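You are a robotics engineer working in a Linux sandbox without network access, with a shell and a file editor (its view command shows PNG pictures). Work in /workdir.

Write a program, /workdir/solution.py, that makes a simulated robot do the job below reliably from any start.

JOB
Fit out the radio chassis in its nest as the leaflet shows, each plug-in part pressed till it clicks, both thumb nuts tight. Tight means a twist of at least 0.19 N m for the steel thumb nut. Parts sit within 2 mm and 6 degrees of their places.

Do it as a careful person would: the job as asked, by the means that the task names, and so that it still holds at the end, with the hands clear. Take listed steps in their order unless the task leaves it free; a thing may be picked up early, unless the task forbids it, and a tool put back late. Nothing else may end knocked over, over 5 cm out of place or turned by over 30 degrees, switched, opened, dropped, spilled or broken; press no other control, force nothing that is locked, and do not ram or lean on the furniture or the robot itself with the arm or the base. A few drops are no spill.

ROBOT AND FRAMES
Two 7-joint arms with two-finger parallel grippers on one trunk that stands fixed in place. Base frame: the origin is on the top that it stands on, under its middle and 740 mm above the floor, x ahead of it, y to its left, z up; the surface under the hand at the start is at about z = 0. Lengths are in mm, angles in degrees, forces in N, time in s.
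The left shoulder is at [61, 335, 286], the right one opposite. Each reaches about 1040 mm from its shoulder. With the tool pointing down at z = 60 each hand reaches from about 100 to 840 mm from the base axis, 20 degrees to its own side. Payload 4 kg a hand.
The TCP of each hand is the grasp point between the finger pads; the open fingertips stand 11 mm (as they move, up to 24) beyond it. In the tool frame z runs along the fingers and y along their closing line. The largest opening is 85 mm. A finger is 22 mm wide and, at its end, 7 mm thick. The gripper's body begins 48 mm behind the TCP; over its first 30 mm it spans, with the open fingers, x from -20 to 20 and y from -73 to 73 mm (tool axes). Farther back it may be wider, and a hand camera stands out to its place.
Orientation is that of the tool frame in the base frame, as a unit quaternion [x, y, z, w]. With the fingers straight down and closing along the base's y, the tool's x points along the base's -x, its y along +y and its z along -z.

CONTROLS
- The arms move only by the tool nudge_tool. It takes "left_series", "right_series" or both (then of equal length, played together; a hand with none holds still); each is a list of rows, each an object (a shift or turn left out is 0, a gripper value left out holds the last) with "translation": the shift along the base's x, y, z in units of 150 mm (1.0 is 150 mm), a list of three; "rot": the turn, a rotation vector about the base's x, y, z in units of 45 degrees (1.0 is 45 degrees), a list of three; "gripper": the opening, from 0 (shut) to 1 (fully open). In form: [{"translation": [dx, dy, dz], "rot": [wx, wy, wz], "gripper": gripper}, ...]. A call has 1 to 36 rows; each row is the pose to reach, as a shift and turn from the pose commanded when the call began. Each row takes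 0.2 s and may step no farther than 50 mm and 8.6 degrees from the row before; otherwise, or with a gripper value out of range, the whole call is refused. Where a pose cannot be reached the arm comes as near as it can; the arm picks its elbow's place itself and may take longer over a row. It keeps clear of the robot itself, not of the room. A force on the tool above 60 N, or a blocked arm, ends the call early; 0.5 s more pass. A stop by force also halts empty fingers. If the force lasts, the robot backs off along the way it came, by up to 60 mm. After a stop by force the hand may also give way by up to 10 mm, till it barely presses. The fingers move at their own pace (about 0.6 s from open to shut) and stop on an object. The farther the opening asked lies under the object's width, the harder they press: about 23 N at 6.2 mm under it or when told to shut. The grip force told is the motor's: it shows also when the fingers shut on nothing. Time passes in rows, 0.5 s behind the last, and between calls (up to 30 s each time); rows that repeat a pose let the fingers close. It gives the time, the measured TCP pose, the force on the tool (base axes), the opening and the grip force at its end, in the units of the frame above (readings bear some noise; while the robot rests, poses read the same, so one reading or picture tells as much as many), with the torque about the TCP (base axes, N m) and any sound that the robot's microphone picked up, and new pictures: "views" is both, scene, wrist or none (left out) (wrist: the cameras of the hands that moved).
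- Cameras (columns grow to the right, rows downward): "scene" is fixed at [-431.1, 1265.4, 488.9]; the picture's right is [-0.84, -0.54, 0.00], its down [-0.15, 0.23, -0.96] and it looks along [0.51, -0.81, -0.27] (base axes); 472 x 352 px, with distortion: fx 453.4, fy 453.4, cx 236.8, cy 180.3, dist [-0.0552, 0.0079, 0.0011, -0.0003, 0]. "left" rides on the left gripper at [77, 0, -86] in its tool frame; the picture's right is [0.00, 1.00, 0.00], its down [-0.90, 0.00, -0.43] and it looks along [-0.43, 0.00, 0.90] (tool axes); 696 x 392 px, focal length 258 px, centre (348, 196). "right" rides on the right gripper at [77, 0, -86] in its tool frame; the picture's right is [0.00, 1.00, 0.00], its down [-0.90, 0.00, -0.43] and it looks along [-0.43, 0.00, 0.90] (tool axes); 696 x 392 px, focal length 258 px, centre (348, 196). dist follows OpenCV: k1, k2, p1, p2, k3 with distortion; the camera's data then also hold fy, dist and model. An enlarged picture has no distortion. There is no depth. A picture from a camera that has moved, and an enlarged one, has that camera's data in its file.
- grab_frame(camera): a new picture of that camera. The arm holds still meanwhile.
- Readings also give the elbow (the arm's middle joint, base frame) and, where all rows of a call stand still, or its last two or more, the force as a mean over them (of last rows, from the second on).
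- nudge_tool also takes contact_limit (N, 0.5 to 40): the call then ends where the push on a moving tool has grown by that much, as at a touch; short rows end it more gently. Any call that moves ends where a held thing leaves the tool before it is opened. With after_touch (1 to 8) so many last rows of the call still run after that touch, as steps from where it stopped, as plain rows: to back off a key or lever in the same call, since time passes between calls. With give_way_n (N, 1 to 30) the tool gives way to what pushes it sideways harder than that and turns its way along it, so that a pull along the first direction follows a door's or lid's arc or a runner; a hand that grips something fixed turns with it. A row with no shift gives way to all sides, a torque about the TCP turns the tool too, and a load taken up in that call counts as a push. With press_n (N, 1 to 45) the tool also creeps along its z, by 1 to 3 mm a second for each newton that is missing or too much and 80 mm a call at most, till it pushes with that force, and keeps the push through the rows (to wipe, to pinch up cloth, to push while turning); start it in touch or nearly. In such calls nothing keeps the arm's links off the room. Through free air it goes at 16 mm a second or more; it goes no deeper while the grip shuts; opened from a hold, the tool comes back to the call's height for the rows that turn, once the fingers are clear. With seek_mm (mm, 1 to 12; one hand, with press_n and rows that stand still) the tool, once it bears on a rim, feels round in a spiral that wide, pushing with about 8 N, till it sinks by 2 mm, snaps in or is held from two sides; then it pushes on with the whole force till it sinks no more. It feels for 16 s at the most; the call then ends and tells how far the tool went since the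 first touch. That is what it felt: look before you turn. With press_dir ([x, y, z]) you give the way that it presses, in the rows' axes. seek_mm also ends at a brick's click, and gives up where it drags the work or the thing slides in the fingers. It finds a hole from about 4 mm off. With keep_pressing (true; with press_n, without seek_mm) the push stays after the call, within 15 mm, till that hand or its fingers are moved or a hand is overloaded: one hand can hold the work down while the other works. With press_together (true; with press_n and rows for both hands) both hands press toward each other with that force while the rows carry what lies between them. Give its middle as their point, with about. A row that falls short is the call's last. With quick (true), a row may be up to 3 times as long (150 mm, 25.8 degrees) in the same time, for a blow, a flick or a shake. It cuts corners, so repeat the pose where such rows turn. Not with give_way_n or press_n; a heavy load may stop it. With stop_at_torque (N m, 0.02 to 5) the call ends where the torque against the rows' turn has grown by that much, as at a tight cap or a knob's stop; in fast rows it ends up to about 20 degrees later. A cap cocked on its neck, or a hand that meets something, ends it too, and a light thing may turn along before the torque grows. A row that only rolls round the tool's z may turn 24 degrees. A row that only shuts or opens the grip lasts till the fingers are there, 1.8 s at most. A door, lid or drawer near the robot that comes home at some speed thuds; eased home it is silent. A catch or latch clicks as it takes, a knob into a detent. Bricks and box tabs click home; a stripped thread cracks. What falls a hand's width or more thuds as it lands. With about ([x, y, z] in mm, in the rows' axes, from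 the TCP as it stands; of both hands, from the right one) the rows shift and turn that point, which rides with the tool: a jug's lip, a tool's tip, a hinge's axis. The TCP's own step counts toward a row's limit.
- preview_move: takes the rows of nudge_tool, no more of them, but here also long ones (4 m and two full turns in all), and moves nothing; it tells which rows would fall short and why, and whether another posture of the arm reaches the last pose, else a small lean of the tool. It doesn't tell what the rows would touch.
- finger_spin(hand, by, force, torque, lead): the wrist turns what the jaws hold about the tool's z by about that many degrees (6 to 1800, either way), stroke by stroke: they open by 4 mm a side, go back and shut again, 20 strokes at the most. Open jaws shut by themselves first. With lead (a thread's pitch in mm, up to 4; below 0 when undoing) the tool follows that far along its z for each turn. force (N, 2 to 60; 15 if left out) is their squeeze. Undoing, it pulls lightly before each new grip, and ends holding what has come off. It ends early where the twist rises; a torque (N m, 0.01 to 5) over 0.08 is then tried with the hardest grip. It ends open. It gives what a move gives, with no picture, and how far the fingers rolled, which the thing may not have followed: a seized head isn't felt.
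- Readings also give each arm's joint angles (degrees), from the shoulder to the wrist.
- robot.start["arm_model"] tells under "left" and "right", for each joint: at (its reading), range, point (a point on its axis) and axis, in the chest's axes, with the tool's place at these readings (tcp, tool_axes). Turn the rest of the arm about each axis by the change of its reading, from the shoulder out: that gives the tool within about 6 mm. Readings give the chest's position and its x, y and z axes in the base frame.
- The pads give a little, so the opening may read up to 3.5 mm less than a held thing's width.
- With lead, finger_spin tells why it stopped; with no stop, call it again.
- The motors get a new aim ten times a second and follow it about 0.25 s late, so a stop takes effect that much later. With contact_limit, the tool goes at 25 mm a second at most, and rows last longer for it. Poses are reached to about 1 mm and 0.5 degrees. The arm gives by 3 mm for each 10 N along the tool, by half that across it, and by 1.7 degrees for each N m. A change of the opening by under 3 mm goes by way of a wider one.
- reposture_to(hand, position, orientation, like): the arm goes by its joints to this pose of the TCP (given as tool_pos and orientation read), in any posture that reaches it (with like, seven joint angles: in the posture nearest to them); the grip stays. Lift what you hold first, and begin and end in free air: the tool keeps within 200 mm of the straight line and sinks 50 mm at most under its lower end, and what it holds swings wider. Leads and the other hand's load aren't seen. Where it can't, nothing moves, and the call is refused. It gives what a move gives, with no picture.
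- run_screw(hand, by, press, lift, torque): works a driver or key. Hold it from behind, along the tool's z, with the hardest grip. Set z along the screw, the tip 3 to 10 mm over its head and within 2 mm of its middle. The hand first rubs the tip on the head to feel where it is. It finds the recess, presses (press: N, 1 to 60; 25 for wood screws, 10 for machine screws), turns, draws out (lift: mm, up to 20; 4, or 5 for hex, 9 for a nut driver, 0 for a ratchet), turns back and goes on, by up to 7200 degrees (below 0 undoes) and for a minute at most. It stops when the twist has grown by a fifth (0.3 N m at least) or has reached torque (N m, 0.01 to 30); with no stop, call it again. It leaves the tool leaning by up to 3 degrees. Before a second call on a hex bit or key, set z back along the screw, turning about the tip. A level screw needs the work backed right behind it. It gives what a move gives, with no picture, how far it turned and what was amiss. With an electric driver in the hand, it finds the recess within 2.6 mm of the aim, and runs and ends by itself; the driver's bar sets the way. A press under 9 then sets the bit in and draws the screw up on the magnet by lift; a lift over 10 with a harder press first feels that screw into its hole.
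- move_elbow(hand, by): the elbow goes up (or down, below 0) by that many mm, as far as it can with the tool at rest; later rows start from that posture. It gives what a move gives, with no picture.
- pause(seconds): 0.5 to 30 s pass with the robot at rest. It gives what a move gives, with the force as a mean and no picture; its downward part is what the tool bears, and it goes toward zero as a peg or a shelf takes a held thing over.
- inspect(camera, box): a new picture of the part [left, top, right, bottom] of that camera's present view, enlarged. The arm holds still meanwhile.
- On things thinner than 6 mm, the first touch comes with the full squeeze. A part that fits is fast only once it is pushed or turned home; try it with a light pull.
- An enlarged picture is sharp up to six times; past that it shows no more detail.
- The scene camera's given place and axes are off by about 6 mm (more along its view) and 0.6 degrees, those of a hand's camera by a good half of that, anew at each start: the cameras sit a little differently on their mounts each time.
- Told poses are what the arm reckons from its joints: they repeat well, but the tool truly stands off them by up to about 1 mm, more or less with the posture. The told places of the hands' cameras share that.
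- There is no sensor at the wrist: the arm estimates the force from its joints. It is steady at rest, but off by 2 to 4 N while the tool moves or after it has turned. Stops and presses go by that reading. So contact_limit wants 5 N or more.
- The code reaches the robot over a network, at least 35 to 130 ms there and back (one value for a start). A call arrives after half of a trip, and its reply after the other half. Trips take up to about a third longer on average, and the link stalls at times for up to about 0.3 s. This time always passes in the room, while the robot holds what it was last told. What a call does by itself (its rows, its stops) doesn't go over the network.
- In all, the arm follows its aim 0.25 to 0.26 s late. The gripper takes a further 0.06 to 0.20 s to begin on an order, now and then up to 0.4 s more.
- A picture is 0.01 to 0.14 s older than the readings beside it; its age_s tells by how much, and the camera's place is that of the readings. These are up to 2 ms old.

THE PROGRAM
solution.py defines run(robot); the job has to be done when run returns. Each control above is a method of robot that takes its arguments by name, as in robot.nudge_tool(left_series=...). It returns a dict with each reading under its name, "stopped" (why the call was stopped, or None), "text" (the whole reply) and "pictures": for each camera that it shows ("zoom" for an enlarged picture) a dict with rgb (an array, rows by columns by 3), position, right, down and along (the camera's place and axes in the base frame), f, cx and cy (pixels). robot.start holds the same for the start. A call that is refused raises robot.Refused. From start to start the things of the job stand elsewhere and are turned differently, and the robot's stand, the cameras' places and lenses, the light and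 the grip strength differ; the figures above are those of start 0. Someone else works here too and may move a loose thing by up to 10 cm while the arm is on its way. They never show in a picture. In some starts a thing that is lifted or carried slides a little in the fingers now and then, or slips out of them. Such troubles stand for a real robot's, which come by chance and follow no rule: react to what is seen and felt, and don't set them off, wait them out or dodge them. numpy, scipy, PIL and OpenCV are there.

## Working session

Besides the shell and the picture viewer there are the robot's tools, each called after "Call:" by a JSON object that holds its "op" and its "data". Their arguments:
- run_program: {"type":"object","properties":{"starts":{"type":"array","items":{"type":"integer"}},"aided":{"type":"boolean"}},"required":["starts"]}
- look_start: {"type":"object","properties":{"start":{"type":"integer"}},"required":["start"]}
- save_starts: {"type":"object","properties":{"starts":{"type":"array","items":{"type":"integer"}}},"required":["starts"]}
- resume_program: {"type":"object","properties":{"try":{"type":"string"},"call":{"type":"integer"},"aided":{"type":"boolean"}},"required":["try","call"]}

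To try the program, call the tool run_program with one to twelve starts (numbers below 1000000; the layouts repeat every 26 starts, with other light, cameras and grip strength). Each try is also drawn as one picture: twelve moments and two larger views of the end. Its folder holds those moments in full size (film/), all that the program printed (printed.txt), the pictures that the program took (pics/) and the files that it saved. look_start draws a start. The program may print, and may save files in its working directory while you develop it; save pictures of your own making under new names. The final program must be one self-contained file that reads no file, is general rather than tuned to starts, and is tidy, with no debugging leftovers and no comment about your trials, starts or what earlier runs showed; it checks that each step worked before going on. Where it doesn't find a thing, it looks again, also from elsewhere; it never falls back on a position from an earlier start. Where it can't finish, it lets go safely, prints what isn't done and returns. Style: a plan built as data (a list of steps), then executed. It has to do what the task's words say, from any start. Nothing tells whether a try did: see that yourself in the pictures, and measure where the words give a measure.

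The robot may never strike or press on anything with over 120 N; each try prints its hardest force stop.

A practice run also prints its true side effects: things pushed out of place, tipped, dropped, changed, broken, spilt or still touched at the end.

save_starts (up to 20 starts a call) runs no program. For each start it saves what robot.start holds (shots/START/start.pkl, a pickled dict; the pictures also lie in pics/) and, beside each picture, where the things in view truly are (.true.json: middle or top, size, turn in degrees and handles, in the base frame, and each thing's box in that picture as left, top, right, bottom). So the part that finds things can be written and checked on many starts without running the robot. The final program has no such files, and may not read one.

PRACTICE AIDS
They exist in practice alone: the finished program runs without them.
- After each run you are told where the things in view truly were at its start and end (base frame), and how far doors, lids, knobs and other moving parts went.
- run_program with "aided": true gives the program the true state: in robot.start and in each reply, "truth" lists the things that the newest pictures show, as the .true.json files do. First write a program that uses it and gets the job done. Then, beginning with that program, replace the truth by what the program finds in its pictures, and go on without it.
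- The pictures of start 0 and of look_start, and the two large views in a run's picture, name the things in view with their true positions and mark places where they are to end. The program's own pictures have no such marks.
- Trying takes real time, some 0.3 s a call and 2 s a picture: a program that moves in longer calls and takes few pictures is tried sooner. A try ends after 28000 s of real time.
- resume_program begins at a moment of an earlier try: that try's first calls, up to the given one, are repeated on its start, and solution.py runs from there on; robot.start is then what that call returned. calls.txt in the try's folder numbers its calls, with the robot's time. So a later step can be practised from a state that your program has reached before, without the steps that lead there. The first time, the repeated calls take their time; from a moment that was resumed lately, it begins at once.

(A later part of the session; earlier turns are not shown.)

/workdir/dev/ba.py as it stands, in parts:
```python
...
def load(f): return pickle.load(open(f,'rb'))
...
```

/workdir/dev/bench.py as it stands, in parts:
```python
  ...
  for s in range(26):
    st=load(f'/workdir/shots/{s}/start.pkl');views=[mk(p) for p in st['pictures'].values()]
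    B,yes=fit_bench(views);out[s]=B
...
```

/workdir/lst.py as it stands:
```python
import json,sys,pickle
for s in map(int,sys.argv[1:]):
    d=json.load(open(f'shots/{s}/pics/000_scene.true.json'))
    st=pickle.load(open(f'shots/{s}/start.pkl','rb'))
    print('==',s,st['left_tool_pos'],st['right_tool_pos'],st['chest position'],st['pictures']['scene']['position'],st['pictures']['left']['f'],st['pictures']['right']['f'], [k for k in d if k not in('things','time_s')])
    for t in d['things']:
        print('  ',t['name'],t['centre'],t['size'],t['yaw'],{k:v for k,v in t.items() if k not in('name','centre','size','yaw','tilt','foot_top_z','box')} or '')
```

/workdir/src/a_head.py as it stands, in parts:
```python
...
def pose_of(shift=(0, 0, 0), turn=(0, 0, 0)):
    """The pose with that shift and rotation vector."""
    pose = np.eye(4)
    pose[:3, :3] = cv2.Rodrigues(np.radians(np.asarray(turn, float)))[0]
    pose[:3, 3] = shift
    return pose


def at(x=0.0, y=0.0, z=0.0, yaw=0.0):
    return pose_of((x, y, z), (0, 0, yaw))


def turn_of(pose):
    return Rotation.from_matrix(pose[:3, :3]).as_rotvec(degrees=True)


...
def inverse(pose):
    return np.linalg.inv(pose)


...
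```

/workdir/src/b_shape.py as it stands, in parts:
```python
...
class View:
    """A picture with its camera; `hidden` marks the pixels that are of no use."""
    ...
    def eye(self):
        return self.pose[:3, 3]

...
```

View /workdir/start0/pics/000_right.png

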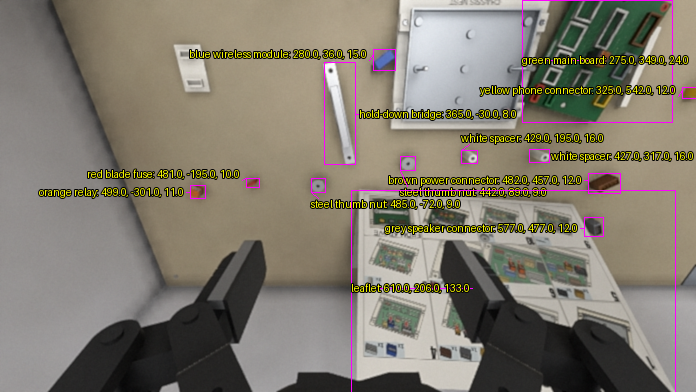

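```bash
cd /workdir; python lst.py 0 1; cat dev/ba_board.py dev/ba_ch.py; ls runs runs/005_start1 runs/006_start1; cat dev/mont.py
```

```text
== 0 [494.8, 481.7, 360.1] [375.7, -15.0, 364.2] [-0.2, -0.1, 285.8] [-431.1 1265.4  488.9] 257.7 257.7 []
   green main board [275.0, 349.0, 24.0] [166.0, 136.0, 24.0] -14.0 
   white spacer [429.0, 195.0, 16.0] [14.0, 14.0, 31.0] 52.0 
   white spacer [427.0, 317.0, 16.0] [14.0, 14.0, 31.0] -9.0 
   hold-down bridge [365.0, -30.0, 8.0] [166.0, 18.0, 16.0] 12.0 
   brown power connector [482.0, 457.0, 12.0] [34.0, 14.0, 24.0] 123.0 
   grey speaker connector [577.0, 477.0, 12.0] [28.0, 14.0, 24.0] 27.0 
   yellow phone connector [325.0, 542.0, 12.0] [22.0, 14.0, 24.0] -85.0 
   blue wireless module [280.0, 36.0, 15.0] [28.0, 13.0, 30.0] -54.0 
   black heat sink [84.0, 65.0, 13.0] [40.0, 20.0, 26.0] 137.0 
   orange relay [175.0, -109.0, 11.0] [15.0, 15.0, 22.0] 96.0 
   orange relay [499.0, -301.0, 11.0] [15.0, 15.0, 22.0] -111.0 
   red blade fuse [481.0, -195.0, 10.0] [19.0, 5.0, 19.0] 114.0 
   steel thumb nut [442.0, 89.0, 9.0] [25.0, 25.0, 17.0] -176.0 
   steel thumb nut [485.0, -72.0, 9.0] [25.0, 25.0, 17.0] -1.0 
   leaflet [610.0, 206.0, 133.0] [420.0, 193.0, 265.0] -94.0 
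== 1 [398.8, 229.2, 326.3] [437.3, -142.6, 267.6] [0.1, 0.0, 285.7] [-451.7 1173.6  716.6] 257.7 257.7 []
   green main board [292.0, 382.0, 24.0] [166.0, 136.0, 24.0] -90.0 
   white spacer [398.0, 206.0, 16.0] [14.0, 14.0, 31.0] -45.0 
   white spacer [142.0, 314.0, 16.0] [14.0, 14.0, 31.0] 118.0 
   hold-down bridge [355.0, -6.0, 8.0] [166.0, 18.0, 16.0] 57.0 
   brown power connector [438.0, 514.0, 12.0] [34.0, 14.0, 24.0] 165.0 
   grey speaker connector [155.0, 674.0, 12.0] [28.0, 14.0, 24.0] 178.0 
   yellow phone connector [316.0, 543.0, 12.0] [22.0, 14.0, 24.0] -50.0 
   silver tuner [400.0, -349.0, 15.0] [42.0, 13.0, 30.0] 82.0 
   blue wireless module [547.0, -40.0, 15.0] [28.0, 13.0, 30.0] 112.0 
   black heat sink [526.0, -181.0, 13.0] [40.0, 20.0, 26.0] 53.0 
   gold shield can [456.0, -59.0, 8.0] [26.0, 22.0, 16.0] -85.0 
   orange relay [253.0, -148.0, 11.0] [15.0, 15.0, 22.0] 19.0 
   orange relay [385.0, -256.0, 11.0] [15.0, 15.0, 22.0] -78.0 
   green blade fuse [247.0, -86.0, 10.0] [19.0, 5.0, 19.0] 30.0 
   steel thumb nut [150.0, -333.0, 9.0] [25.0, 25.0, 17.0] -136.0 
   steel thumb nut [393.0, -170.0, 9.0] [25.0, 25.0, 17.0] -5.0 
from ba import *
S=dict(brown=(-46.4,48.4,40.6,20.3,9),grey=(2.3,48.4,34.3,20.3,9),yellow=(46.8,48.4,28.6,20.3,9),tuner=(-34.5,0,48.5,19.3,9),wl=(37.7,0,34.3,19.3,9),sink=(-57,-50,46.5,26.3,9),can=(-14.2,-49,32.2,28.3,9),r1=(16.2,-50.5,21.2,21.2,9),r2=(40.6,-50.5,21.2,21.2,9),green=(68,-32,25.3,11.3,10),red=(68,-58,25.3,11.3,10))
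par={f'{k}_{a}':float(b) for k,v in S.items() for a,b in zip('xylwz',v)}
par.update(L=166.,W=136.,hx=72.,hd=7.,kx=-76.5,ky=60.,kd=9.6,tx=5.,ty=0.,tl=18.,tw=11.5,tz=24.,tW=18.,tZ=23.7)
def build(p):
    s=Shape(2.0)
    s.rect(0,0,p['L'],p['W'],2,-1)
    for k in S:
        a=[p[f'{k}_{c}'] for c in 'xylwz']
        s.rect(*a,1).block(*a[:4],2,a[4])
    for i in(1,-1): s.circle(i*p['hx'],0,p['hd'],2)
    s.circle(p['kx'],p['ky'],p['kd'],2,1)
    s.rect(p['tx'],p['ty'],p['tl'],p['tw'],p['tz'],1).block(p['tx'],p['ty'],17,17,2,23)
    return s
views=[]
for f in sorted(glob.glob('/workdir/runs/006_start1/b*.pkl')):
    if 'full' in f: continue
    v=View(load(f)['pic']);v.station=f.split('/')[-1].split('_')[0];v.name=f;hide_fingers(v);views.append(v)
pose=at(292,382,12,-90);mount=np.eye(4)
_,pose,mount=adjust(build,par,[],views,pose,mount,[8,6,4,3,2],0.01)
par,pose,mount=adjust(build,par,par.keys(),views,pose,mount,[2,1.5,1,.6,.4])
for k in S: print(k,np.array([par[f'{k}_{c}'] for c in 'xylwz']))
print({k:round(float(v),2) for k,v in par.items() if '_' not in k})
pickle.dump((par,pose,mount),open('/workdir/dev/board_fit.pkl','wb'))
cv2.imwrite('/workdir/pics/m.png',np.vstack([draw(views[i],build(par),pose) for i in(7,-3)]))
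from ba import *
par=dict(L=180.,W=150.,z=24.,l=176.,w=146.,fl=176.,fw=146.,fz=12.,NL=208.,NW=190.,nz=10.,ny=0.,bd=10.,bz=17.,bx=77.,by=60.,my=44.,sx=72.,sd=4.,sz=66.,cx=96.,cy=59.,cl=12.,cw=21.,cz=18.,pd=3.,pz=23.)
def build(p):
    s=Shape(2.5)
    s.rect(0,0,p['L'],p['W'],p['z']).rect(0,0,p['l'],p['w'],p['z'],1,outward=-1)
    for (x,y,l,w) in((0,74,180,2),(0,-74,180,2),(89,0,2,150),(-89,0,2,150)): s.block(x,y,l,w,10,p['z']-.1)
    s.rect(0,0,p['fl'],p['fw'],p['fz'],1)
    s.rect(0,p['ny'],p['NL'],p['NW'],p['nz'],1)
    s.step=1.
    for i in(1,-1):
        for j in(1,-1):
            s.circle(i*p['bx'],j*p['by'],p['bd'],p['bz'])
            s.rect(i*p['cx'],j*p['cy'],p['cl'],p['cw'],p['cz']).block(i*p['cx'],j*p['cy'],p['cl'],p['cw'],10,p['cz'])
        s.circle(0,i*p['my'],p['bd'],p['bz'])
        s.circle(i*p['sx'],0,p['sd'],p['sz'])
    s.circle(0,0,p['bd'],p['bz'])
    return s
views=[]
for f in sorted(glob.glob('/workdir/runs/006_start1/c*.pkl')):
    if 'full' in f: continue
    v=View(load(f)['pic']);v.station=f.split('/')[-1].split('_')[0];v.name=f;hide_fingers(v);views.append(v)
_,_,mount=load('board_fit.pkl')
mount=mount@pose_of(inverse(views[0].told)[:3,:3]@[0,0,0.24])
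import itertools
# triangulate a few hand-picked features through rectified stacks instead of guessing: show two views with the guess
pose=at(292,160,0,-90)
for v in views: v.pose=v.told@mount
if len(sys.argv)>1:
    from rect import rectify
    ims=[]
    for nm in('c14_z','c15_z'):
        v=[v for v in views if nm in v.name][0]
        p=dict(rgb=v.rgb.astype(np.uint8),position=v.eye,right=v.pose[:3,0],down=v.pose[:3,1],along=v.pose[:3,2],f=v.f,cx=v.middle[0]+.5,cy=v.middle[1]+.5)
        ims.append(rectify(p,[292,160],-90,float(sys.argv[1]),120,100,4))
    cv2.imwrite('/workdir/pics/m.png',np.hstack(ims))
else:
    par.update(L=178.,W=149.,l=174.,w=145.,z=23.5,fl=174.,fw=145.,fz=13.,NL=210.,NW=180.,nz=11.,bz=19.5,sz=67.,cx=97.,cy=59.,cl=13.,cw=22.,cz=20.)
    pose=at(293,160,0,-90)
    import ba
    def adj(par,free,pose,reaches):
        names=list(free)
        for reach in reaches:
            sh=build(par);D=[]
            for k in names:
                q=dict(par);q[k]+=1e-4;D.append((build(q).rows[:,:3]-sh.rows[:,:3])/1e-4 if len(build(q).rows)==len(sh.rows) else 0*sh.rows[:,:3])
            D=np.array(D).reshape(len(names),len(sh.rows),3)
            idx={tuple(np.round(p,6)):i for i,p in enumerate(sh.rows[:,:3])}
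            M=[]
            for v in views:
                P,n,t,w=v.match(sh,pose,reach);ii=np.array([idx[tuple(np.round(p,6))] for p in P],int);M.append((v,P,n,t,w,D[:,ii]))
            def res(x):
                ps=pose@pose_of([x[0],x[1],0],x[2:5]);r=[x[5:]*.3]
                for v,P,n,t,w,Dv in M: r.append(w*((v.project(apply(ps,P+np.tensordot(x[5:],Dv,1)))*n).sum(1)-t)/max(.5,reach*v.scale(pose[:3,3])/4))
                return np.concatenate(r)
            s=least_squares(res,np.zeros(5+len(names)),loss='cauchy',max_nfev=10);x=s.x
            pose=pose@pose_of([x[0],x[1],0],x[2:5])
            for k,d in zip(names,x[5:]): par[k]+=d
            print(reach,np.median(abs(s.fun)),pose[:3,3],turn_of(pose),{k:round(float(v),2) for k,v in par.items()},flush=True)
        return par,pose
    par,pose=adj(par,[k for k in par if k[0]!='p'],pose,[2,2,1.5,1.2,1,.7,.5])
    pickle.dump((par,pose),open('ch_fit.pkl','wb'))
    cv2.imwrite('/workdir/pics/m.png',np.vstack([draw(v,build(par),pose) for v in views if 'c15_z' in v.name or 'c17_q22' in v.name]))
runs:
002_start1
004_start0
005_start1
006_start1

runs/005_start1:
a_full.pkl
a_gold_shield_can_10.pkl
a_hold-down_bridge_3.pkl
a_orange_relay_12.pkl
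a_steel_thumb_nut_15.pkl
b_full.pkl
b_orange_relay_11.pkl
b_plate_16.pkl
c_full.pkl
c_green_blade_fuse_13.pkl
c_orange_relay_11.pkl
calls.txt
d_black_heat_sink_9.pkl
d_full.pkl
d_orange_relay_11.pkl
d_orange_relay_12.pkl
d_plate_16.pkl
d_steel_thumb_nut_15.pkl
e_full.pkl
e_yellow_phone_connector_6.pkl
f_full.pkl
f_white_spacer_1.pkl
film
film.png
pics
printed.txt
solution.py

runs/006_start1:
b0_full.pkl
b0_q00.pkl
b0_q02.pkl
b0_q20.pkl
b0_q22.pkl
b0_z.pkl
b1_full.pkl
b1_z.pkl
b2_full.pkl
b2_z.pkl
b3_full.pkl
b3_z.pkl
b4_full.pkl
b4_z.pkl
b5_full.pkl
b5_q00.pkl
b5_q02.pkl
b5_q20.pkl
b5_q22.pkl
b5_z.pkl
b6_full.pkl
b6_q00.pkl
b6_q02.pkl
b6_q20.pkl
b6_q22.pkl
b6_z.pkl
b7_full.pkl
b7_q00.pkl
b7_q02.pkl
b7_q20.pkl
b7_q22.pkl
b7_z.pkl
b8_full.pkl
b8_q00.pkl
b8_q02.pkl
b8_q20.pkl
b8_q22.pkl
b8_z.pkl
c10_full.pkl
c10_z.pkl
c11_full.pkl
c11_z.pkl
c12_full.pkl
c12_z.pkl
c13_full.pkl
c13_z.pkl
c14_full.pkl
c14_q00.pkl
c14_q02.pkl
c14_q20.pkl
c14_q22.pkl
c14_z.pkl
c15_full.pkl
c15_q00.pkl
c15_q02.pkl
c15_q20.pkl
c15_q22.pkl
c15_z.pkl
c16_full.pkl
c16_q00.pkl
c16_q02.pkl
c16_q20.pkl
c16_q22.pkl
c16_z.pkl
c17_full.pkl
c17_q00.pkl
c17_q02.pkl
c17_q20.pkl
c17_q22.pkl
c17_z.pkl
c9_full.pkl
c9_q00.pkl
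c9_q02.pkl
c9_q20.pkl
c9_q22.pkl
c9_z.pkl
calls.txt
film
film.png
g0.15_full.pkl
g0.15_z.pkl
g0.3_full.pkl
g0.3_z.pkl
g0.6_full.pkl
g0.6_z.pkl
g0_full.pkl
g0_z.pkl
g1_full.pkl
g1_z.pkl
pics
printed.txt
solution.py
import sys,pickle,numpy as np,cv2,glob,os
out=sys.argv[1];cols=int(sys.argv[2]);sc=float(sys.argv[3]);ims=[]
for f in sys.argv[4:]:
    if f.endswith('.pkl'): im=pickle.load(open(f,'rb'))['pic']['rgb'][:,:,::-1].copy()
    else: im=cv2.imread(f)
    im=cv2.resize(im,(int(696*sc),int(392*sc)),interpolation=cv2.INTER_AREA if sc<1 else cv2.INTER_CUBIC)
    cv2.putText(im,os.path.basename(f)[:-4],(4,14),0,0.45,(0,0,255),1);ims.append(im)
while len(ims)%cols: ims.append(ims[0]*0)
cv2.imwrite(out,np.vstack([np.hstack(ims[i:i+cols]) for i in range(0,len(ims),cols)]))
```

```bash
cd /workdir; python dev/mont.py pics/m.png 3 0.75 runs/005_start1/a_gold*.pkl runs/005_start1/a_hold*.pkl runs/005_start1/a_orange*.pkl runs/005_start1/a_steel*.pkl runs/005_start1/c_green*.pkl runs/005_start1/d_black*.pkl runs/005_start1/d_steel*.pkl runs/005_start1/e_yellow*.pkl runs/005_start1/f_white*.pkl runs/006_start1/b0_z.pkl runs/006_start1/c14_z.pkl runs/006_start1/c14_full.pkl
```

```text
(no output)
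```

View /workdir/pics/m.png

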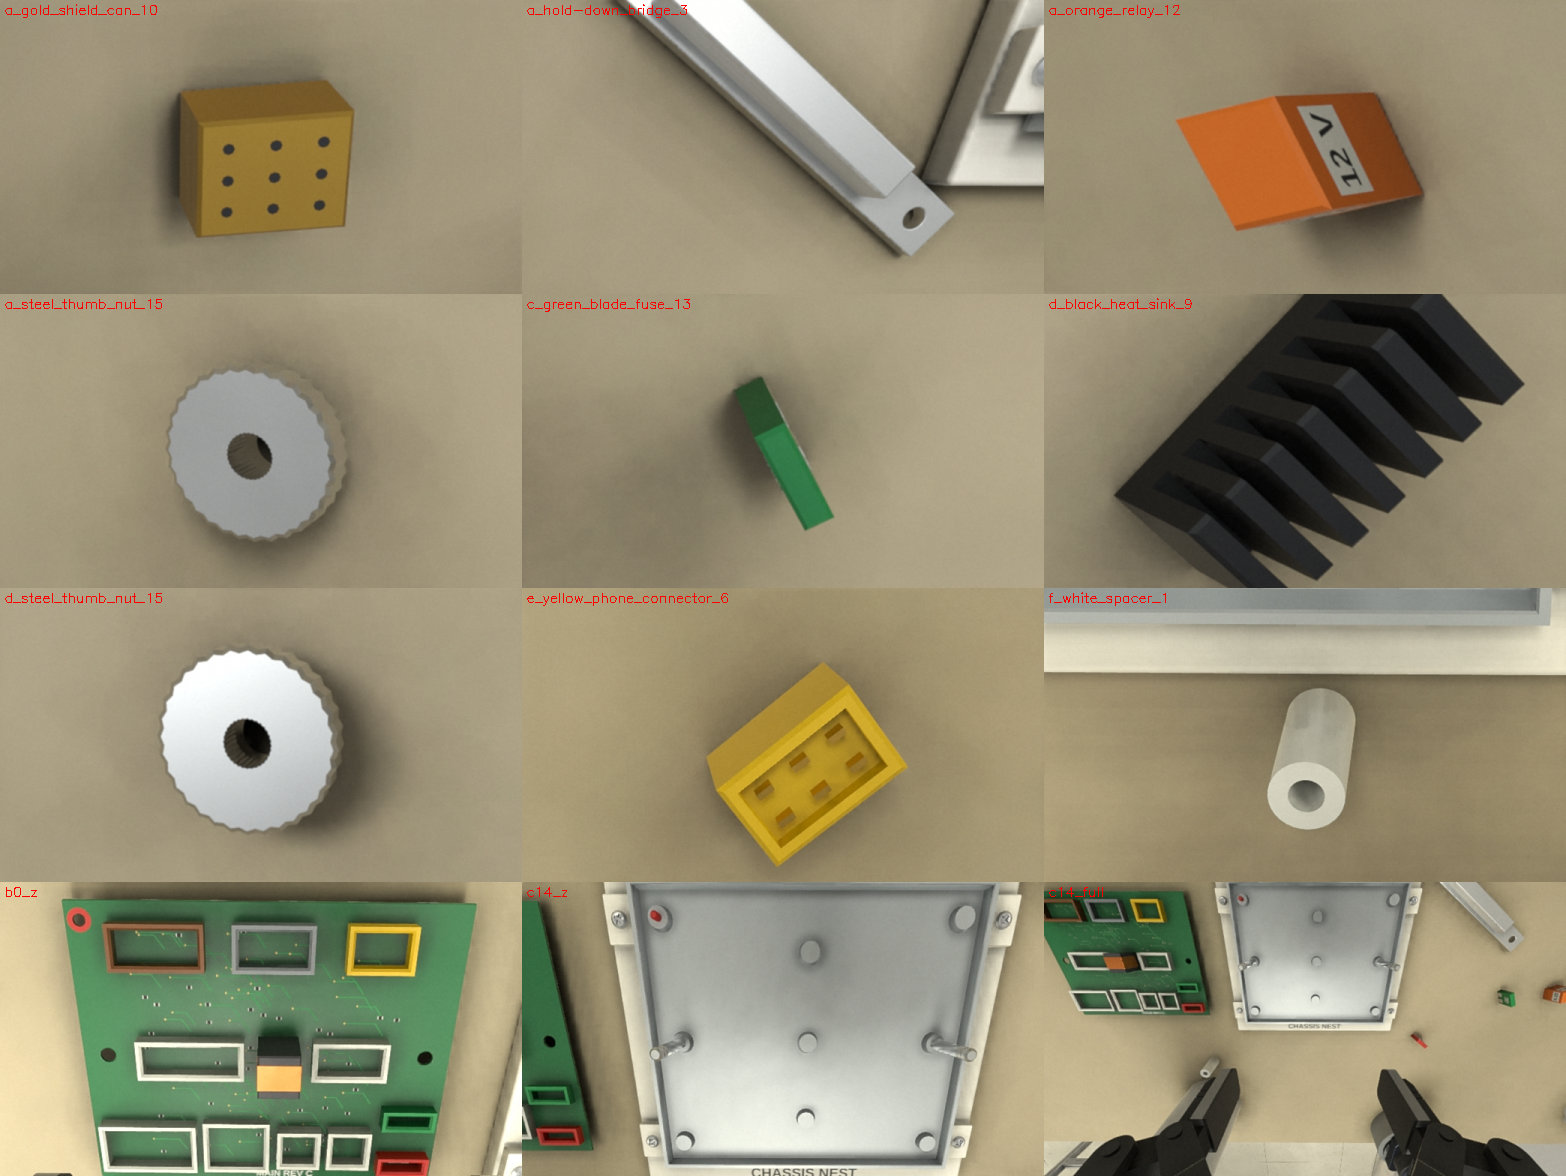

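```bash
cd /workdir; python - <<'E'
import pickle
st=pickle.load(open('shots/1/start.pkl','rb'))
for k,v in st.items():
    if k=='pictures':
        for c,p in v.items(): print(c,{a:(b if a!='rgb' else b.shape) for a,b in p.items()})
    else: print(repr(k),':',repr(v)[:1500])
E
head -c 1500 runs/006_start1/calls.txt; head -20 runs/006_start1/printed.txt
```

```text
'stopped' : None
'text' : 't: 0.0\nleft_tool_pos: [398.8, 229.2, 326.3]\nleft_orientation: [0.0, 1.0, 0.0, 0.001]\nleft_contact_force: [0.0, 0.0, 0.0]\nleft_ft_torque: [0.0, 0.0, 0.0]\nleft_grip_width: 85.1\nleft_grip_force: 0.1\nleft_joint angles: [135.0, -38.9, 75.7, 97.8, 37.6, 92.6, 119.0]\nleft_elbow: [251.1, 505.9, 617.3]\nright_tool_pos: [437.3, -142.6, 267.6]\nright_orientation: [0.001, 1.0, 0.0, 0.0]\nright_contact_force: [0.0, 0.0, 0.0]\nright_ft_torque: [0.0, 0.0, 0.0]\nright_grip_width: 85.1\nright_grip_force: 0.0\nright_joint angles: [0.2, 21.6, -36.6, 92.0, 13.4, 70.9, 140.6]\nright_elbow: [211.1, -336.0, 679.1]\nchest position: [0.1, 0.0, 285.7]\nchest axes: [[1.0, -0.0004, 0.0], [0.0004, 1.0, 0.0], [0.0, 0.0, 1.0]]'
't' : 0.0
'left_tool_pos' : [398.8, 229.2, 326.3]
'left_orientation' : [0.0, 1.0, 0.0, 0.001]
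'left_contact_force' : [0.0, 0.0, 0.0]
'left_ft_torque' : [0.0, 0.0, 0.0]
'left_grip_width' : 85.1
'left_grip_force' : 0.1
'left_joint angles' : [135.0, -38.9, 75.7, 97.8, 37.6, 92.6, 119.0]
'left_elbow' : [251.1, 505.9, 617.3]
'right_tool_pos' : [437.3, -142.6, 267.6]
'right_orientation' : [0.001, 1.0, 0.0, 0.0]
'right_contact_force' : [0.0, 0.0, 0.0]
'right_ft_torque' : [0.0, 0.0, 0.0]
'right_grip_width' : 85.1
'right_grip_force' : 0.0
'right_joint angles' : [0.2, 21.6, -36.6, 92.0, 13.4, 70.9, 140.6]
'right_elbow' : [211.1, -336.0, 679.1]
'chest position' : [0.1, 0.0, 285.7]
'chest axes' : [[1.0, -0.0004, 0.0], [0.0004, 1.0, 0.0], [0.0, 0.0, 1.0]]
scene {'position': array([-451.7, 1173.6,  716.6]), 'right': array([-0.7985, -0.602 ,  0.    ]), 'down': array([-0.2886,  0.3828, -0.8776]), 'along': array([ 0.5283, -0.7007, -0.4794]), 'f': 453.4, 'cx': 236.8, 'cy': 180.3, 'fy': 453.4, 'dist': array([-0.0552,  0.0079,  0.0011, -0.0003,  0.    ]), 'model': 'radial', 'age_s': 0.03, 'rgb': (352, 472, 3)}
right {'position': array([ 360.3, -141.8,  353.8]), 'right': array([6.e-04, 1.e+00, 1.e-03]), 'down': array([ 9.020e-01, -9.000e-04,  4.318e-01]), 'along': array([ 4.318e-01,  6.000e-04, -9.020e-01]), 'f': 257.7, 'cx': 348.0, 'cy': 196.0, 'age_s': 0.027, 'rgb': (392, 696, 3)}
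left {'position': array([321.7, 228.9, 412.2]), 'right': array([-0.e+00,  1.e+00,  4.e-04]), 'down': array([ 9.016e-01, -1.000e-04,  4.326e-01]), 'along': array([ 4.326e-01,  4.000e-04, -9.016e-01]), 'f': 257.7, 'cx': 348.0, 'cy': 196.0, 'age_s': 0.026, 'rgb': (392, 696, 3)}
'arm_model' : {'left': {'at': [134.95, -38.95, 75.74, 97.85, 37.62, 92.64, 119.03], 'range': [[-175.0, 175.0], [-126.0, 126.0], [-175.0, 175.0], [2.0, 145.0], [-175.0, 175.0], [-117.0, 117.0], [-175.0, 175.0]], 'point': [[60.0, 330.0, -128.3], [63.8, 326.2, 0.0], [161.7, 415.3, 163.7], [250.7, 506.6, 331.2], [347.2, 322.3, 344.9], [398.4, 229.7, 349.9], [398.5, 229.5, 182.4]], 'axis': [[0.0, 0.0, -1.0], [0.7077, -0.7065, 0.0], [0.4441, 0.4449, 0.7777], [0.7069, 0.3594, -0.6092], [0.4848, -0.8734, 0.0472], [0.8743, 0.4853, 0.0007], [0.0012, -0.0006, -1.0]], 'slides': [False, False, False, False, False, False, False], 'tcp': [398.6, 229.4, 40.4], 'tool_axes': [[-1.0, 0.0, -0.0012], [0.0, 1.0, -0.0006], [0.0012, -0.0006, -1.0]]}, 'right': {'at': [0.2, 21.58, -36.63, 91.97, 13.45, 70.91, 140.64], 'range': [[-175.0, 175.0], [-126.0, 126.0], [-175.0, 175.0], [2.0, 145.0], [-175.0, 175.0], [-117.0, 117.0], [-175.0, 175.0]], 'point': [[60.0, -330.0, -128.3], [60.0, -335.4, 0.0], [137.4, -341.5, 195.7], [211.2, -336.1, 392.7], [360.0, -206.2, 326.0], [437.4, -142.6, 291.3], [437.3, -142.5, 123.9]], 'axis': [[0.0, 0.0, 1.0], [-0.0034, 1.0, 0.0], [-0.3677, -0.0013, -0.9299], [-0.5576, 0.8006, 0.2194], [-0.7311, -0.5989, 0.327], [-0.6338, 0.7735, -0.0003], [-0.0003, 0.0002, 1.0]], 'slides': [False, False, False, False, False, False, False], 'tcp': [437.3, -142.6, -18.2], 'tool_axes': [[-1.0, 0.0005, -0.0003], [0.0005, 1.0, -0.0002], [0.0003, -0.0002, -1.0]]}}
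1 11.5 s reposture_to
2 18.6 s reposture_to
3 20.6 s nudge_tool
4 22.2 s reposture_to
5 22.3 s grab_frame
6 22.4 s inspect
7 22.6 s inspect
8 22.7 s inspect
9 22.8 s inspect
10 22.9 s inspect
11 25.3 s nudge_tool
12 26.4 s reposture_to
13 26.5 s grab_frame
14 26.6 s inspect
15 29.0 s nudge_tool
16 30.2 s reposture_to
17 30.3 s grab_frame
18 30.4 s inspect
19 35.9 s nudge_tool
20 37.5 s reposture_to
21 37.6 s grab_frame
22 37.7 s inspect
23 39.8 s nudge_tool
24 40.8 s reposture_to
25 40.9 s grab_frame
26 41.0 s inspect
27 44.4 s nudge_tool
28 45.6 s reposture_to
29 45.7 s grab_frame
30 45.8 s inspect
31 45.9 s inspect
32 46.0 s inspect
33 46.2 s inspect
34 46.3 s inspect
35 49.3 s nudge_tool
36 50.8 s reposture_to
37 50.9 s grab_frame
38 51.0 s inspect
39 51.1 s inspect
40 51.2 s inspect
41 51.3 s inspect
42 51.5 s inspect
43 56.9 s nudge_tool
44 59.8 s reposture_to
45 59.9 s grab_frame
46 60.0 s inspect
47 60.1 s inspect
48 60.2 s inspect
49 60.4 s inspect
50 60.5 s inspect
51 63.9 s nudge_tool
52 65.9 s reposture_to
53 66.0 s grab_frame
54 66.2 s inspect
55 66.3 s inspect
56 66.4 s inspect
57 66.5 s inspect
58 66.6 s inspect
59 68.7 s nudge_tool
60 70.0 s reposture_to
61 70.2 s grab_frame
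62 70.3 s inspect
63 70.4 s inspect
64 70.5 s inspect
65 70.7 s inspect
66 70.8 s inspect
67 73.2 s nudge_tool
68 74.3 s reposture_to
69 74.4 s grab_frame
70 74.5 s inspect
71 76.9 s nudge_tool
72 78.0 s reposture_to
73 78.1 s grab_frame
74 78.2 s inspect
75 83.6 s nudge_tool
76 85.6 s reporight repo [ 380 -250  300] [ 14.   4.   0. 104.  -0.  72. -74.] got [379.3, -250.0, 299.6] [13.1, 4.1, -0.9, 103.7, 0.2, 72.2, -74.2] dt 11.5 None
left repo [350 300 330] [  6.  -2.   0. 104.   0.  78.  -6.] got [350.3, 299.5, 329.8] [15.3, -2.4, 9.0, 104.7, 0.5, 77.6, -6.3] dt 7.1 None
left -> [313.2 382.  150. ] got [312.4, 382.3, 150.0] [3.6, 8.0, 17.5, 132.9, -3.7, 39.8, 16.2] F [0.7, -1.1, 5.6] w 85.1 None
left repo [313.2 382.  150. ] [-12.   8.   0. 132.   0.  40.  12.] got [312.7, 382.3, 150.3] [-9.0, 8.0, 3.2, 132.5, -0.6, 39.7, 12.4] dt 1.6 None
snap 1 b0_full (392, 696, 3) 257.7 348.0 196.0
snap 2 b0_z (392, 696, 3) 702.9 346.4 245.5
snap 3 b0_q00 (392, 696, 3) 1554.0 64.6 61.5
snap 4 b0_q02 (392, 696, 3) 1551.6 629.8 64.4
snap 5 b0_q20 (392, 696, 3) 1196.8 94.9 423.6
snap 6 b0_q22 (392, 696, 3) 1194.0 594.7 425.8
left -> [304.1 414.  150. ] got [305.2, 413.5, 149.9] [-22.0, 8.2, -2.7, 132.4, 0.0, 39.3, 79.8] F [1.9, -3.1, 3.7] w 85.1 None
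left repo [304.1 414.  150. ] [-19.   8.   0. 133.   0.  40.  79.] got [303.6, 414.1, 149.7] [-21.5, 8.2, -2.5, 132.5, 0.8, 39.5, 78.3] dt 1.1 None
snap 7 b1_full (392, 696, 3) 257.7 348.0 196.0
snap 8 b1_z (392, 696, 3) 407.0 285.2 309.6
left -> [305.5 405.4 150. ] got [305.7, 404.8, 150.5] [-27.9, 8.1, -11.7, 132.6, 2.4, 39.2, 134.4] F [0.5, 0.6, 1.5] w 85.1 None
left repo [305.5 405.4 150. ] [-17.   8.   0. 133.   0.  40. 137.] got [305.8, 405.2, 150.0] [-17.6, 7.8, -0.1, 132.9, -0.2, 39.2, 137.5] dt 1.2 None
snap 9 b2_full (392, 696, 3) 257.7 348.0 196.0
snap 10 b2_z (392, 696, 3) 413.6 362.1 314.6
left -> [319.1 350.  150. ] got [318.6, 350.3, 149.8] [11.5, 7.9, 18.4, 133.1, -4.1, 39.2, -49.9] F [-0.3, -0.3, 2.6] w 85.1 None
left repo [319.1 350.  150. ] [ -4.   8.   0. 132.   0.  40. -56.] got [319.3, 349.8, 149.5] [-1.8, 8.1, 3.3, 132.6, -0.9, 39.1, -54.0] dt 1.6 None
```

```bash
cd /workdir; python - <<'E'
import json,numpy as np,cv2,glob
# smallest gaps between loose things per layout
for s in range(26):
    T={}
    for c in('scene','left','right'):
        for t in json.load(open(f'shots/{s}/pics/000_{c}.true.json'))['things']: T[(t['name'],tuple(t['centre']))]=t
    T=[t for t in T.values() if t['name']!='leaflet']
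    def poly(t):
        a=np.radians(t['yaw']);R=np.array([[np.cos(a),-np.sin(a)],[np.sin(a),np.cos(a)]])
        u=np.linspace(-.5,.5,30);P=np.vstack([np.c_[u,0*u+k] for k in(-.5,.5)]+[np.c_[0*u+k,u] for k in(-.5,.5)])*t['size'][:2]
        return P@R.T+t['centre'][:2]
    P=[poly(t) for t in T]
    g=sorted((round(float(np.linalg.norm(P[i][:,None]-P[j][None],axis=2).min())),T[i]['name'][-12:],T[j]['name'][-12:]) for i in range(len(T)) for j in range(i))
    print(s,len(T),g[:3])
E
```

```text
0 14 [(45, 'el thumb nut', '-down bridge'), (58, 'eless module', '-down bridge'), (65, 'white spacer', 'n main board')]
1 16 [(48, 'n blade fuse', '-down bridge'), (49, 'n blade fuse', 'orange relay'), (65, 'el thumb nut', 'orange relay')]
2 16 [(24, 'er connector', 'n main board'), (28, 'ne connector', 'white spacer'), (29, 'ne connector', 'n main board')]
3 14 [(23, 'd blade fuse', 'orange relay'), (31, 'el thumb nut', 'orange relay'), (36, 'el thumb nut', 'ck heat sink')]
4 16 [(19, 'silver tuner', '-down bridge'), (22, 'el thumb nut', 'orange relay'), (22, 'n blade fuse', 'd shield can')]
5 16 [(28, 'd blade fuse', '-down bridge'), (45, 'ne connector', 'n main board'), (52, 'er connector', 'n main board')]
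6 15 [(31, 'el thumb nut', 'orange relay'), (43, 'orange relay', 'silver tuner'), (46, 'el thumb nut', 'd blade fuse')]
7 16 [(24, 'el thumb nut', 'el thumb nut'), (36, 'white spacer', 'n main board'), (53, 'orange relay', '-down bridge')]
8 15 [(17, 'orange relay', 'd shield can'), (24, 'el thumb nut', 'orange relay'), (25, 'er connector', 'white spacer')]
9 13 [(24, 'er connector', 'n main board'), (27, 'orange relay', '-down bridge'), (33, 'orange relay', '-down bridge')]
10 16 [(16, 'ne connector', 'n main board'), (20, 'er connector', 'n main board'), (26, 'el thumb nut', 'ck heat sink')]
11 16 [(23, 'er connector', 'white spacer'), (33, 'el thumb nut', 'eless module'), (38, 'ne connector', 'n main board')]
12 16 [(21, 'er connector', 'n main board'), (37, 'el thumb nut', '-down bridge'), (47, 'n blade fuse', 'eless module')]
13 16 [(26, 'ne connector', 'er connector'), (30, 'orange relay', 'orange relay'), (38, 'd shield can', 'white spacer')]
14 16 [(27, 'el thumb nut', 'silver tuner'), (38, 'n blade fuse', 'orange relay'), (40, 'orange relay', 'eless module')]
15 16 [(35, 'd blade fuse', 'silver tuner'), (38, 'el thumb nut', 'n blade fuse'), (39, 'white spacer', 'n main board')]
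16 16 [(28, 'orange relay', 'er connector'), (29, 'white spacer', 'white spacer'), (34, 'n blade fuse', 'silver tuner')]
17 16 [(30, 'orange relay', 'd shield can'), (31, 'n blade fuse', '-down bridge'), (58, 'ne connector', 'er connector')]
18 15 [(34, 'el thumb nut', 'd blade fuse'), (35, 'er connector', '-down bridge'), (36, 'n blade fuse', 'eless module')]
19 15 [(31, 'd shield can', 'white spacer'), (36, 'ne connector', 'er connector'), (48, 'er connector', 'n main board')]
20 15 [(24, 'ne connector', 'white spacer'), (35, 'white spacer', 'n main board'), (45, 'ne connector', 'n main board')]
21 14 [(28, 'white spacer', 'n main board'), (30, 'ne connector', 'white spacer'), (30, 'orange relay', '-down bridge')]
22 15 [(26, 'er connector', 'n main board'), (28, 'er connector', 'n main board'), (30, 'el thumb nut', 'orange relay')]
23 16 [(28, 'ck heat sink', 'silver tuner'), (29, 'd blade fuse', 'eless module'), (50, 'ck heat sink', '-down bridge')]
24 16 [(34, 'white spacer', 'n main board'), (42, 'd shield can', 'silver tuner'), (42, 'el thumb nut', 'silver tuner')]
25 15 [(18, 'ne connector', 'white spacer'), (27, 'd blade fuse', '-down bridge'), (30, 'n blade fuse', 'd shield can')]
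```

```bash
cd /workdir/dev; python - <<'E'
from ba import *
def tool(r,h):
    T=np.eye(4);T[:3,:3]=Rotation.from_quat(r[h+'_orientation']).as_matrix();T[:3,3]=r[h+'_tool_pos'];return T
N=pose_of((77,0,-86))@pose_of(turn=(0,-25.5,0))@at(yaw=90)
for s in range(8):
    st=load(f'../shots/{s}/start.pkl')
    for h in('left','right'):
        M=inverse(tool(st,h))@View(st['pictures'][h]).told
        print(s,h,M[:3,3],turn_of(M@inverse(N)))
for f in sorted(glob.glob('../runs/006_start1/[bc]*_full.pkl')):
    d=load(f);M=inverse(tool(d['last'],'left'))@View(d['pic']).told;print(f[-12:],M[:3,3],turn_of(M@inverse(N)),d['last']['left_contact_force'])
print(load(f)['last']['text'])
E
```

```text
0 left [ 76.66  -0.14 -86.21] [ 0.09  0.05 -0.06]
0 right [ 77.5  -0.2 -86.3] [ 0.06  0.01 -0.01]
1 left [ 76.93  -0.3  -86.05] [-0.02 -0.02 -0.  ]
1 right [ 77.     0.65 -86.2 ] [-0.06 -0.08 -0.08]
2 left [ 77.07   0.05 -86.15] [-0.   -0.04 -0.01]
2 right [ 75.9   0.7 -86.2] [-0.01 -0.01  0.02]
3 left [ 76.8   -0.05 -86.  ] [ 0.04  0.02 -0.02]
3 right [ 76.63   0.99 -86.15] [-0.01  0.06 -0.1 ]
4 left [ 77.3    0.35 -86.1 ] [ 0.02  0.01 -0.08]
4 right [ 76.2  -0.3 -86.4] [ 0.01  0.06 -0.02]
5 left [ 77.1   0.  -86.1] [ 0.09 -0.01  0.02]
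5 right [ 76.3   0.  -86.2] [0.02 0.02 0.07]
6 left [ 76.83   0.15 -86.05] [ 0.02  0.03 -0.06]
6 right [ 77.1  -0.3 -86.2] [ 0.05  0.03 -0.  ]
7 left [ 76.63  -0.25 -86.15] [-0.05  0.03  0.13]
7 right [ 76.9   0.4 -86.4] [-0.14  0.03  0.09]
/b0_full.pkl [ 76.85   0.66 -86.11] [0.05 0.12 0.01] [1.0, -0.8, 3.7]
/b1_full.pkl [ 77.17   0.29 -85.73] [ 0.02 -0.05 -0.  ] [0.1, -1.3, 3.7]
/b2_full.pkl [ 77.2    0.33 -86.06] [ 0.09 -0.07  0.04] [0.7, 0.0, 0.5]
/b3_full.pkl [ 76.27  -0.01 -86.22] [-0.04  0.17 -0.05] [0.1, -1.1, 4.6]
/b4_full.pkl [ 76.66  -0.34 -85.88] [-0.05  0.   -0.03] [0.1, -0.9, 2.3]
/b5_full.pkl [ 76.7    0.43 -86.3 ] [ 0.07  0.11 -0.02] [0.5, -4.2, 4.2]
/b6_full.pkl [ 76.65  -0.16 -85.68] [-0.   -0.01 -0.  ] [0.5, -2.2, 1.3]
/b7_full.pkl [ 76.96  -0.04 -86.3 ] [ 0.06 -0.04  0.04] [0.6, 0.7, 3.2]
/b8_full.pkl [ 76.77   0.17 -85.85] [ 0.1   0.03 -0.06] [1.1, -1.2, 4.6]
c10_full.pkl [ 77.05   0.45 -86.07] [ 0.18 -0.03 -0.07] [-0.4, 0.8, 3.8]
c11_full.pkl [ 77.25  -0.35 -86.19] [-0.02 -0.08 -0.03] [0.4, 0.6, 2.2]
c12_full.pkl [ 76.55  -0.17 -85.31] [-0.25 -0.1   0.04] [0.0, -2.5, 3.9]
c13_full.pkl [ 76.22  -0.12 -85.88] [-0.04  0.11  0.04] [0.9, -1.6, 1.2]
c14_full.pkl [ 76.67   0.12 -86.05] [ 0.07  0.13 -0.03] [1.5, -1.2, 2.7]
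c15_full.pkl [ 76.51   0.02 -86.02] [-0.09  0.05 -0.06] [1.7, 0.1, 3.1]
c16_full.pkl [ 77.19  -0.19 -86.16] [ 0.09 -0.13 -0.1 ] [0.0, 1.7, 3.7]
c17_full.pkl [ 76.87   0.35 -86.05] [ 0.07  0.04 -0.1 ] [0.9, -0.8, 3.1]
/c9_full.pkl [ 76.7    0.17 -86.1 ] [ 0.13  0.13 -0.05] [1.1, -1.5, 4.6]
t: 70.0
left_tool_pos: [254.5, 169.8, 149.7]
left_orientation: [1.0, 0.0, 0.0, 0.001]
left_contact_force: [1.1, -1.5, 4.6]
left_ft_torque: [0.3, 0.21, 0.16]
left_grip_width: 85.1
left_grip_force: 0.0
left_joint angles: [36.1, 7.4, -3.3, 133.5, 0.6, 39.1, -39.9]
left_elbow: [105.8, 303.0, 703.0]
right_tool_pos: [379.4, -249.9, 299.7]
right_orientation: [0.866, -0.501, 0.0, 0.001]
right_contact_force: [-5.6, -3.2, 0.4]
right_ft_torque: [0.54, -0.44, 0.09]
right_grip_width: 85.1
right_grip_force: 0.1
right_joint angles: [13.1, 4.2, -0.9, 103.7, 0.2, 72.2, -74.2]
right_elbow: [90.9, -328.1, 705.1]
chest position: [0.1, 0.0, 285.7]
chest axes: [[1.0, 0.0, 0.0], [0.0, 1.0, 0.0], [0.0, 0.0, 1.0]]
```

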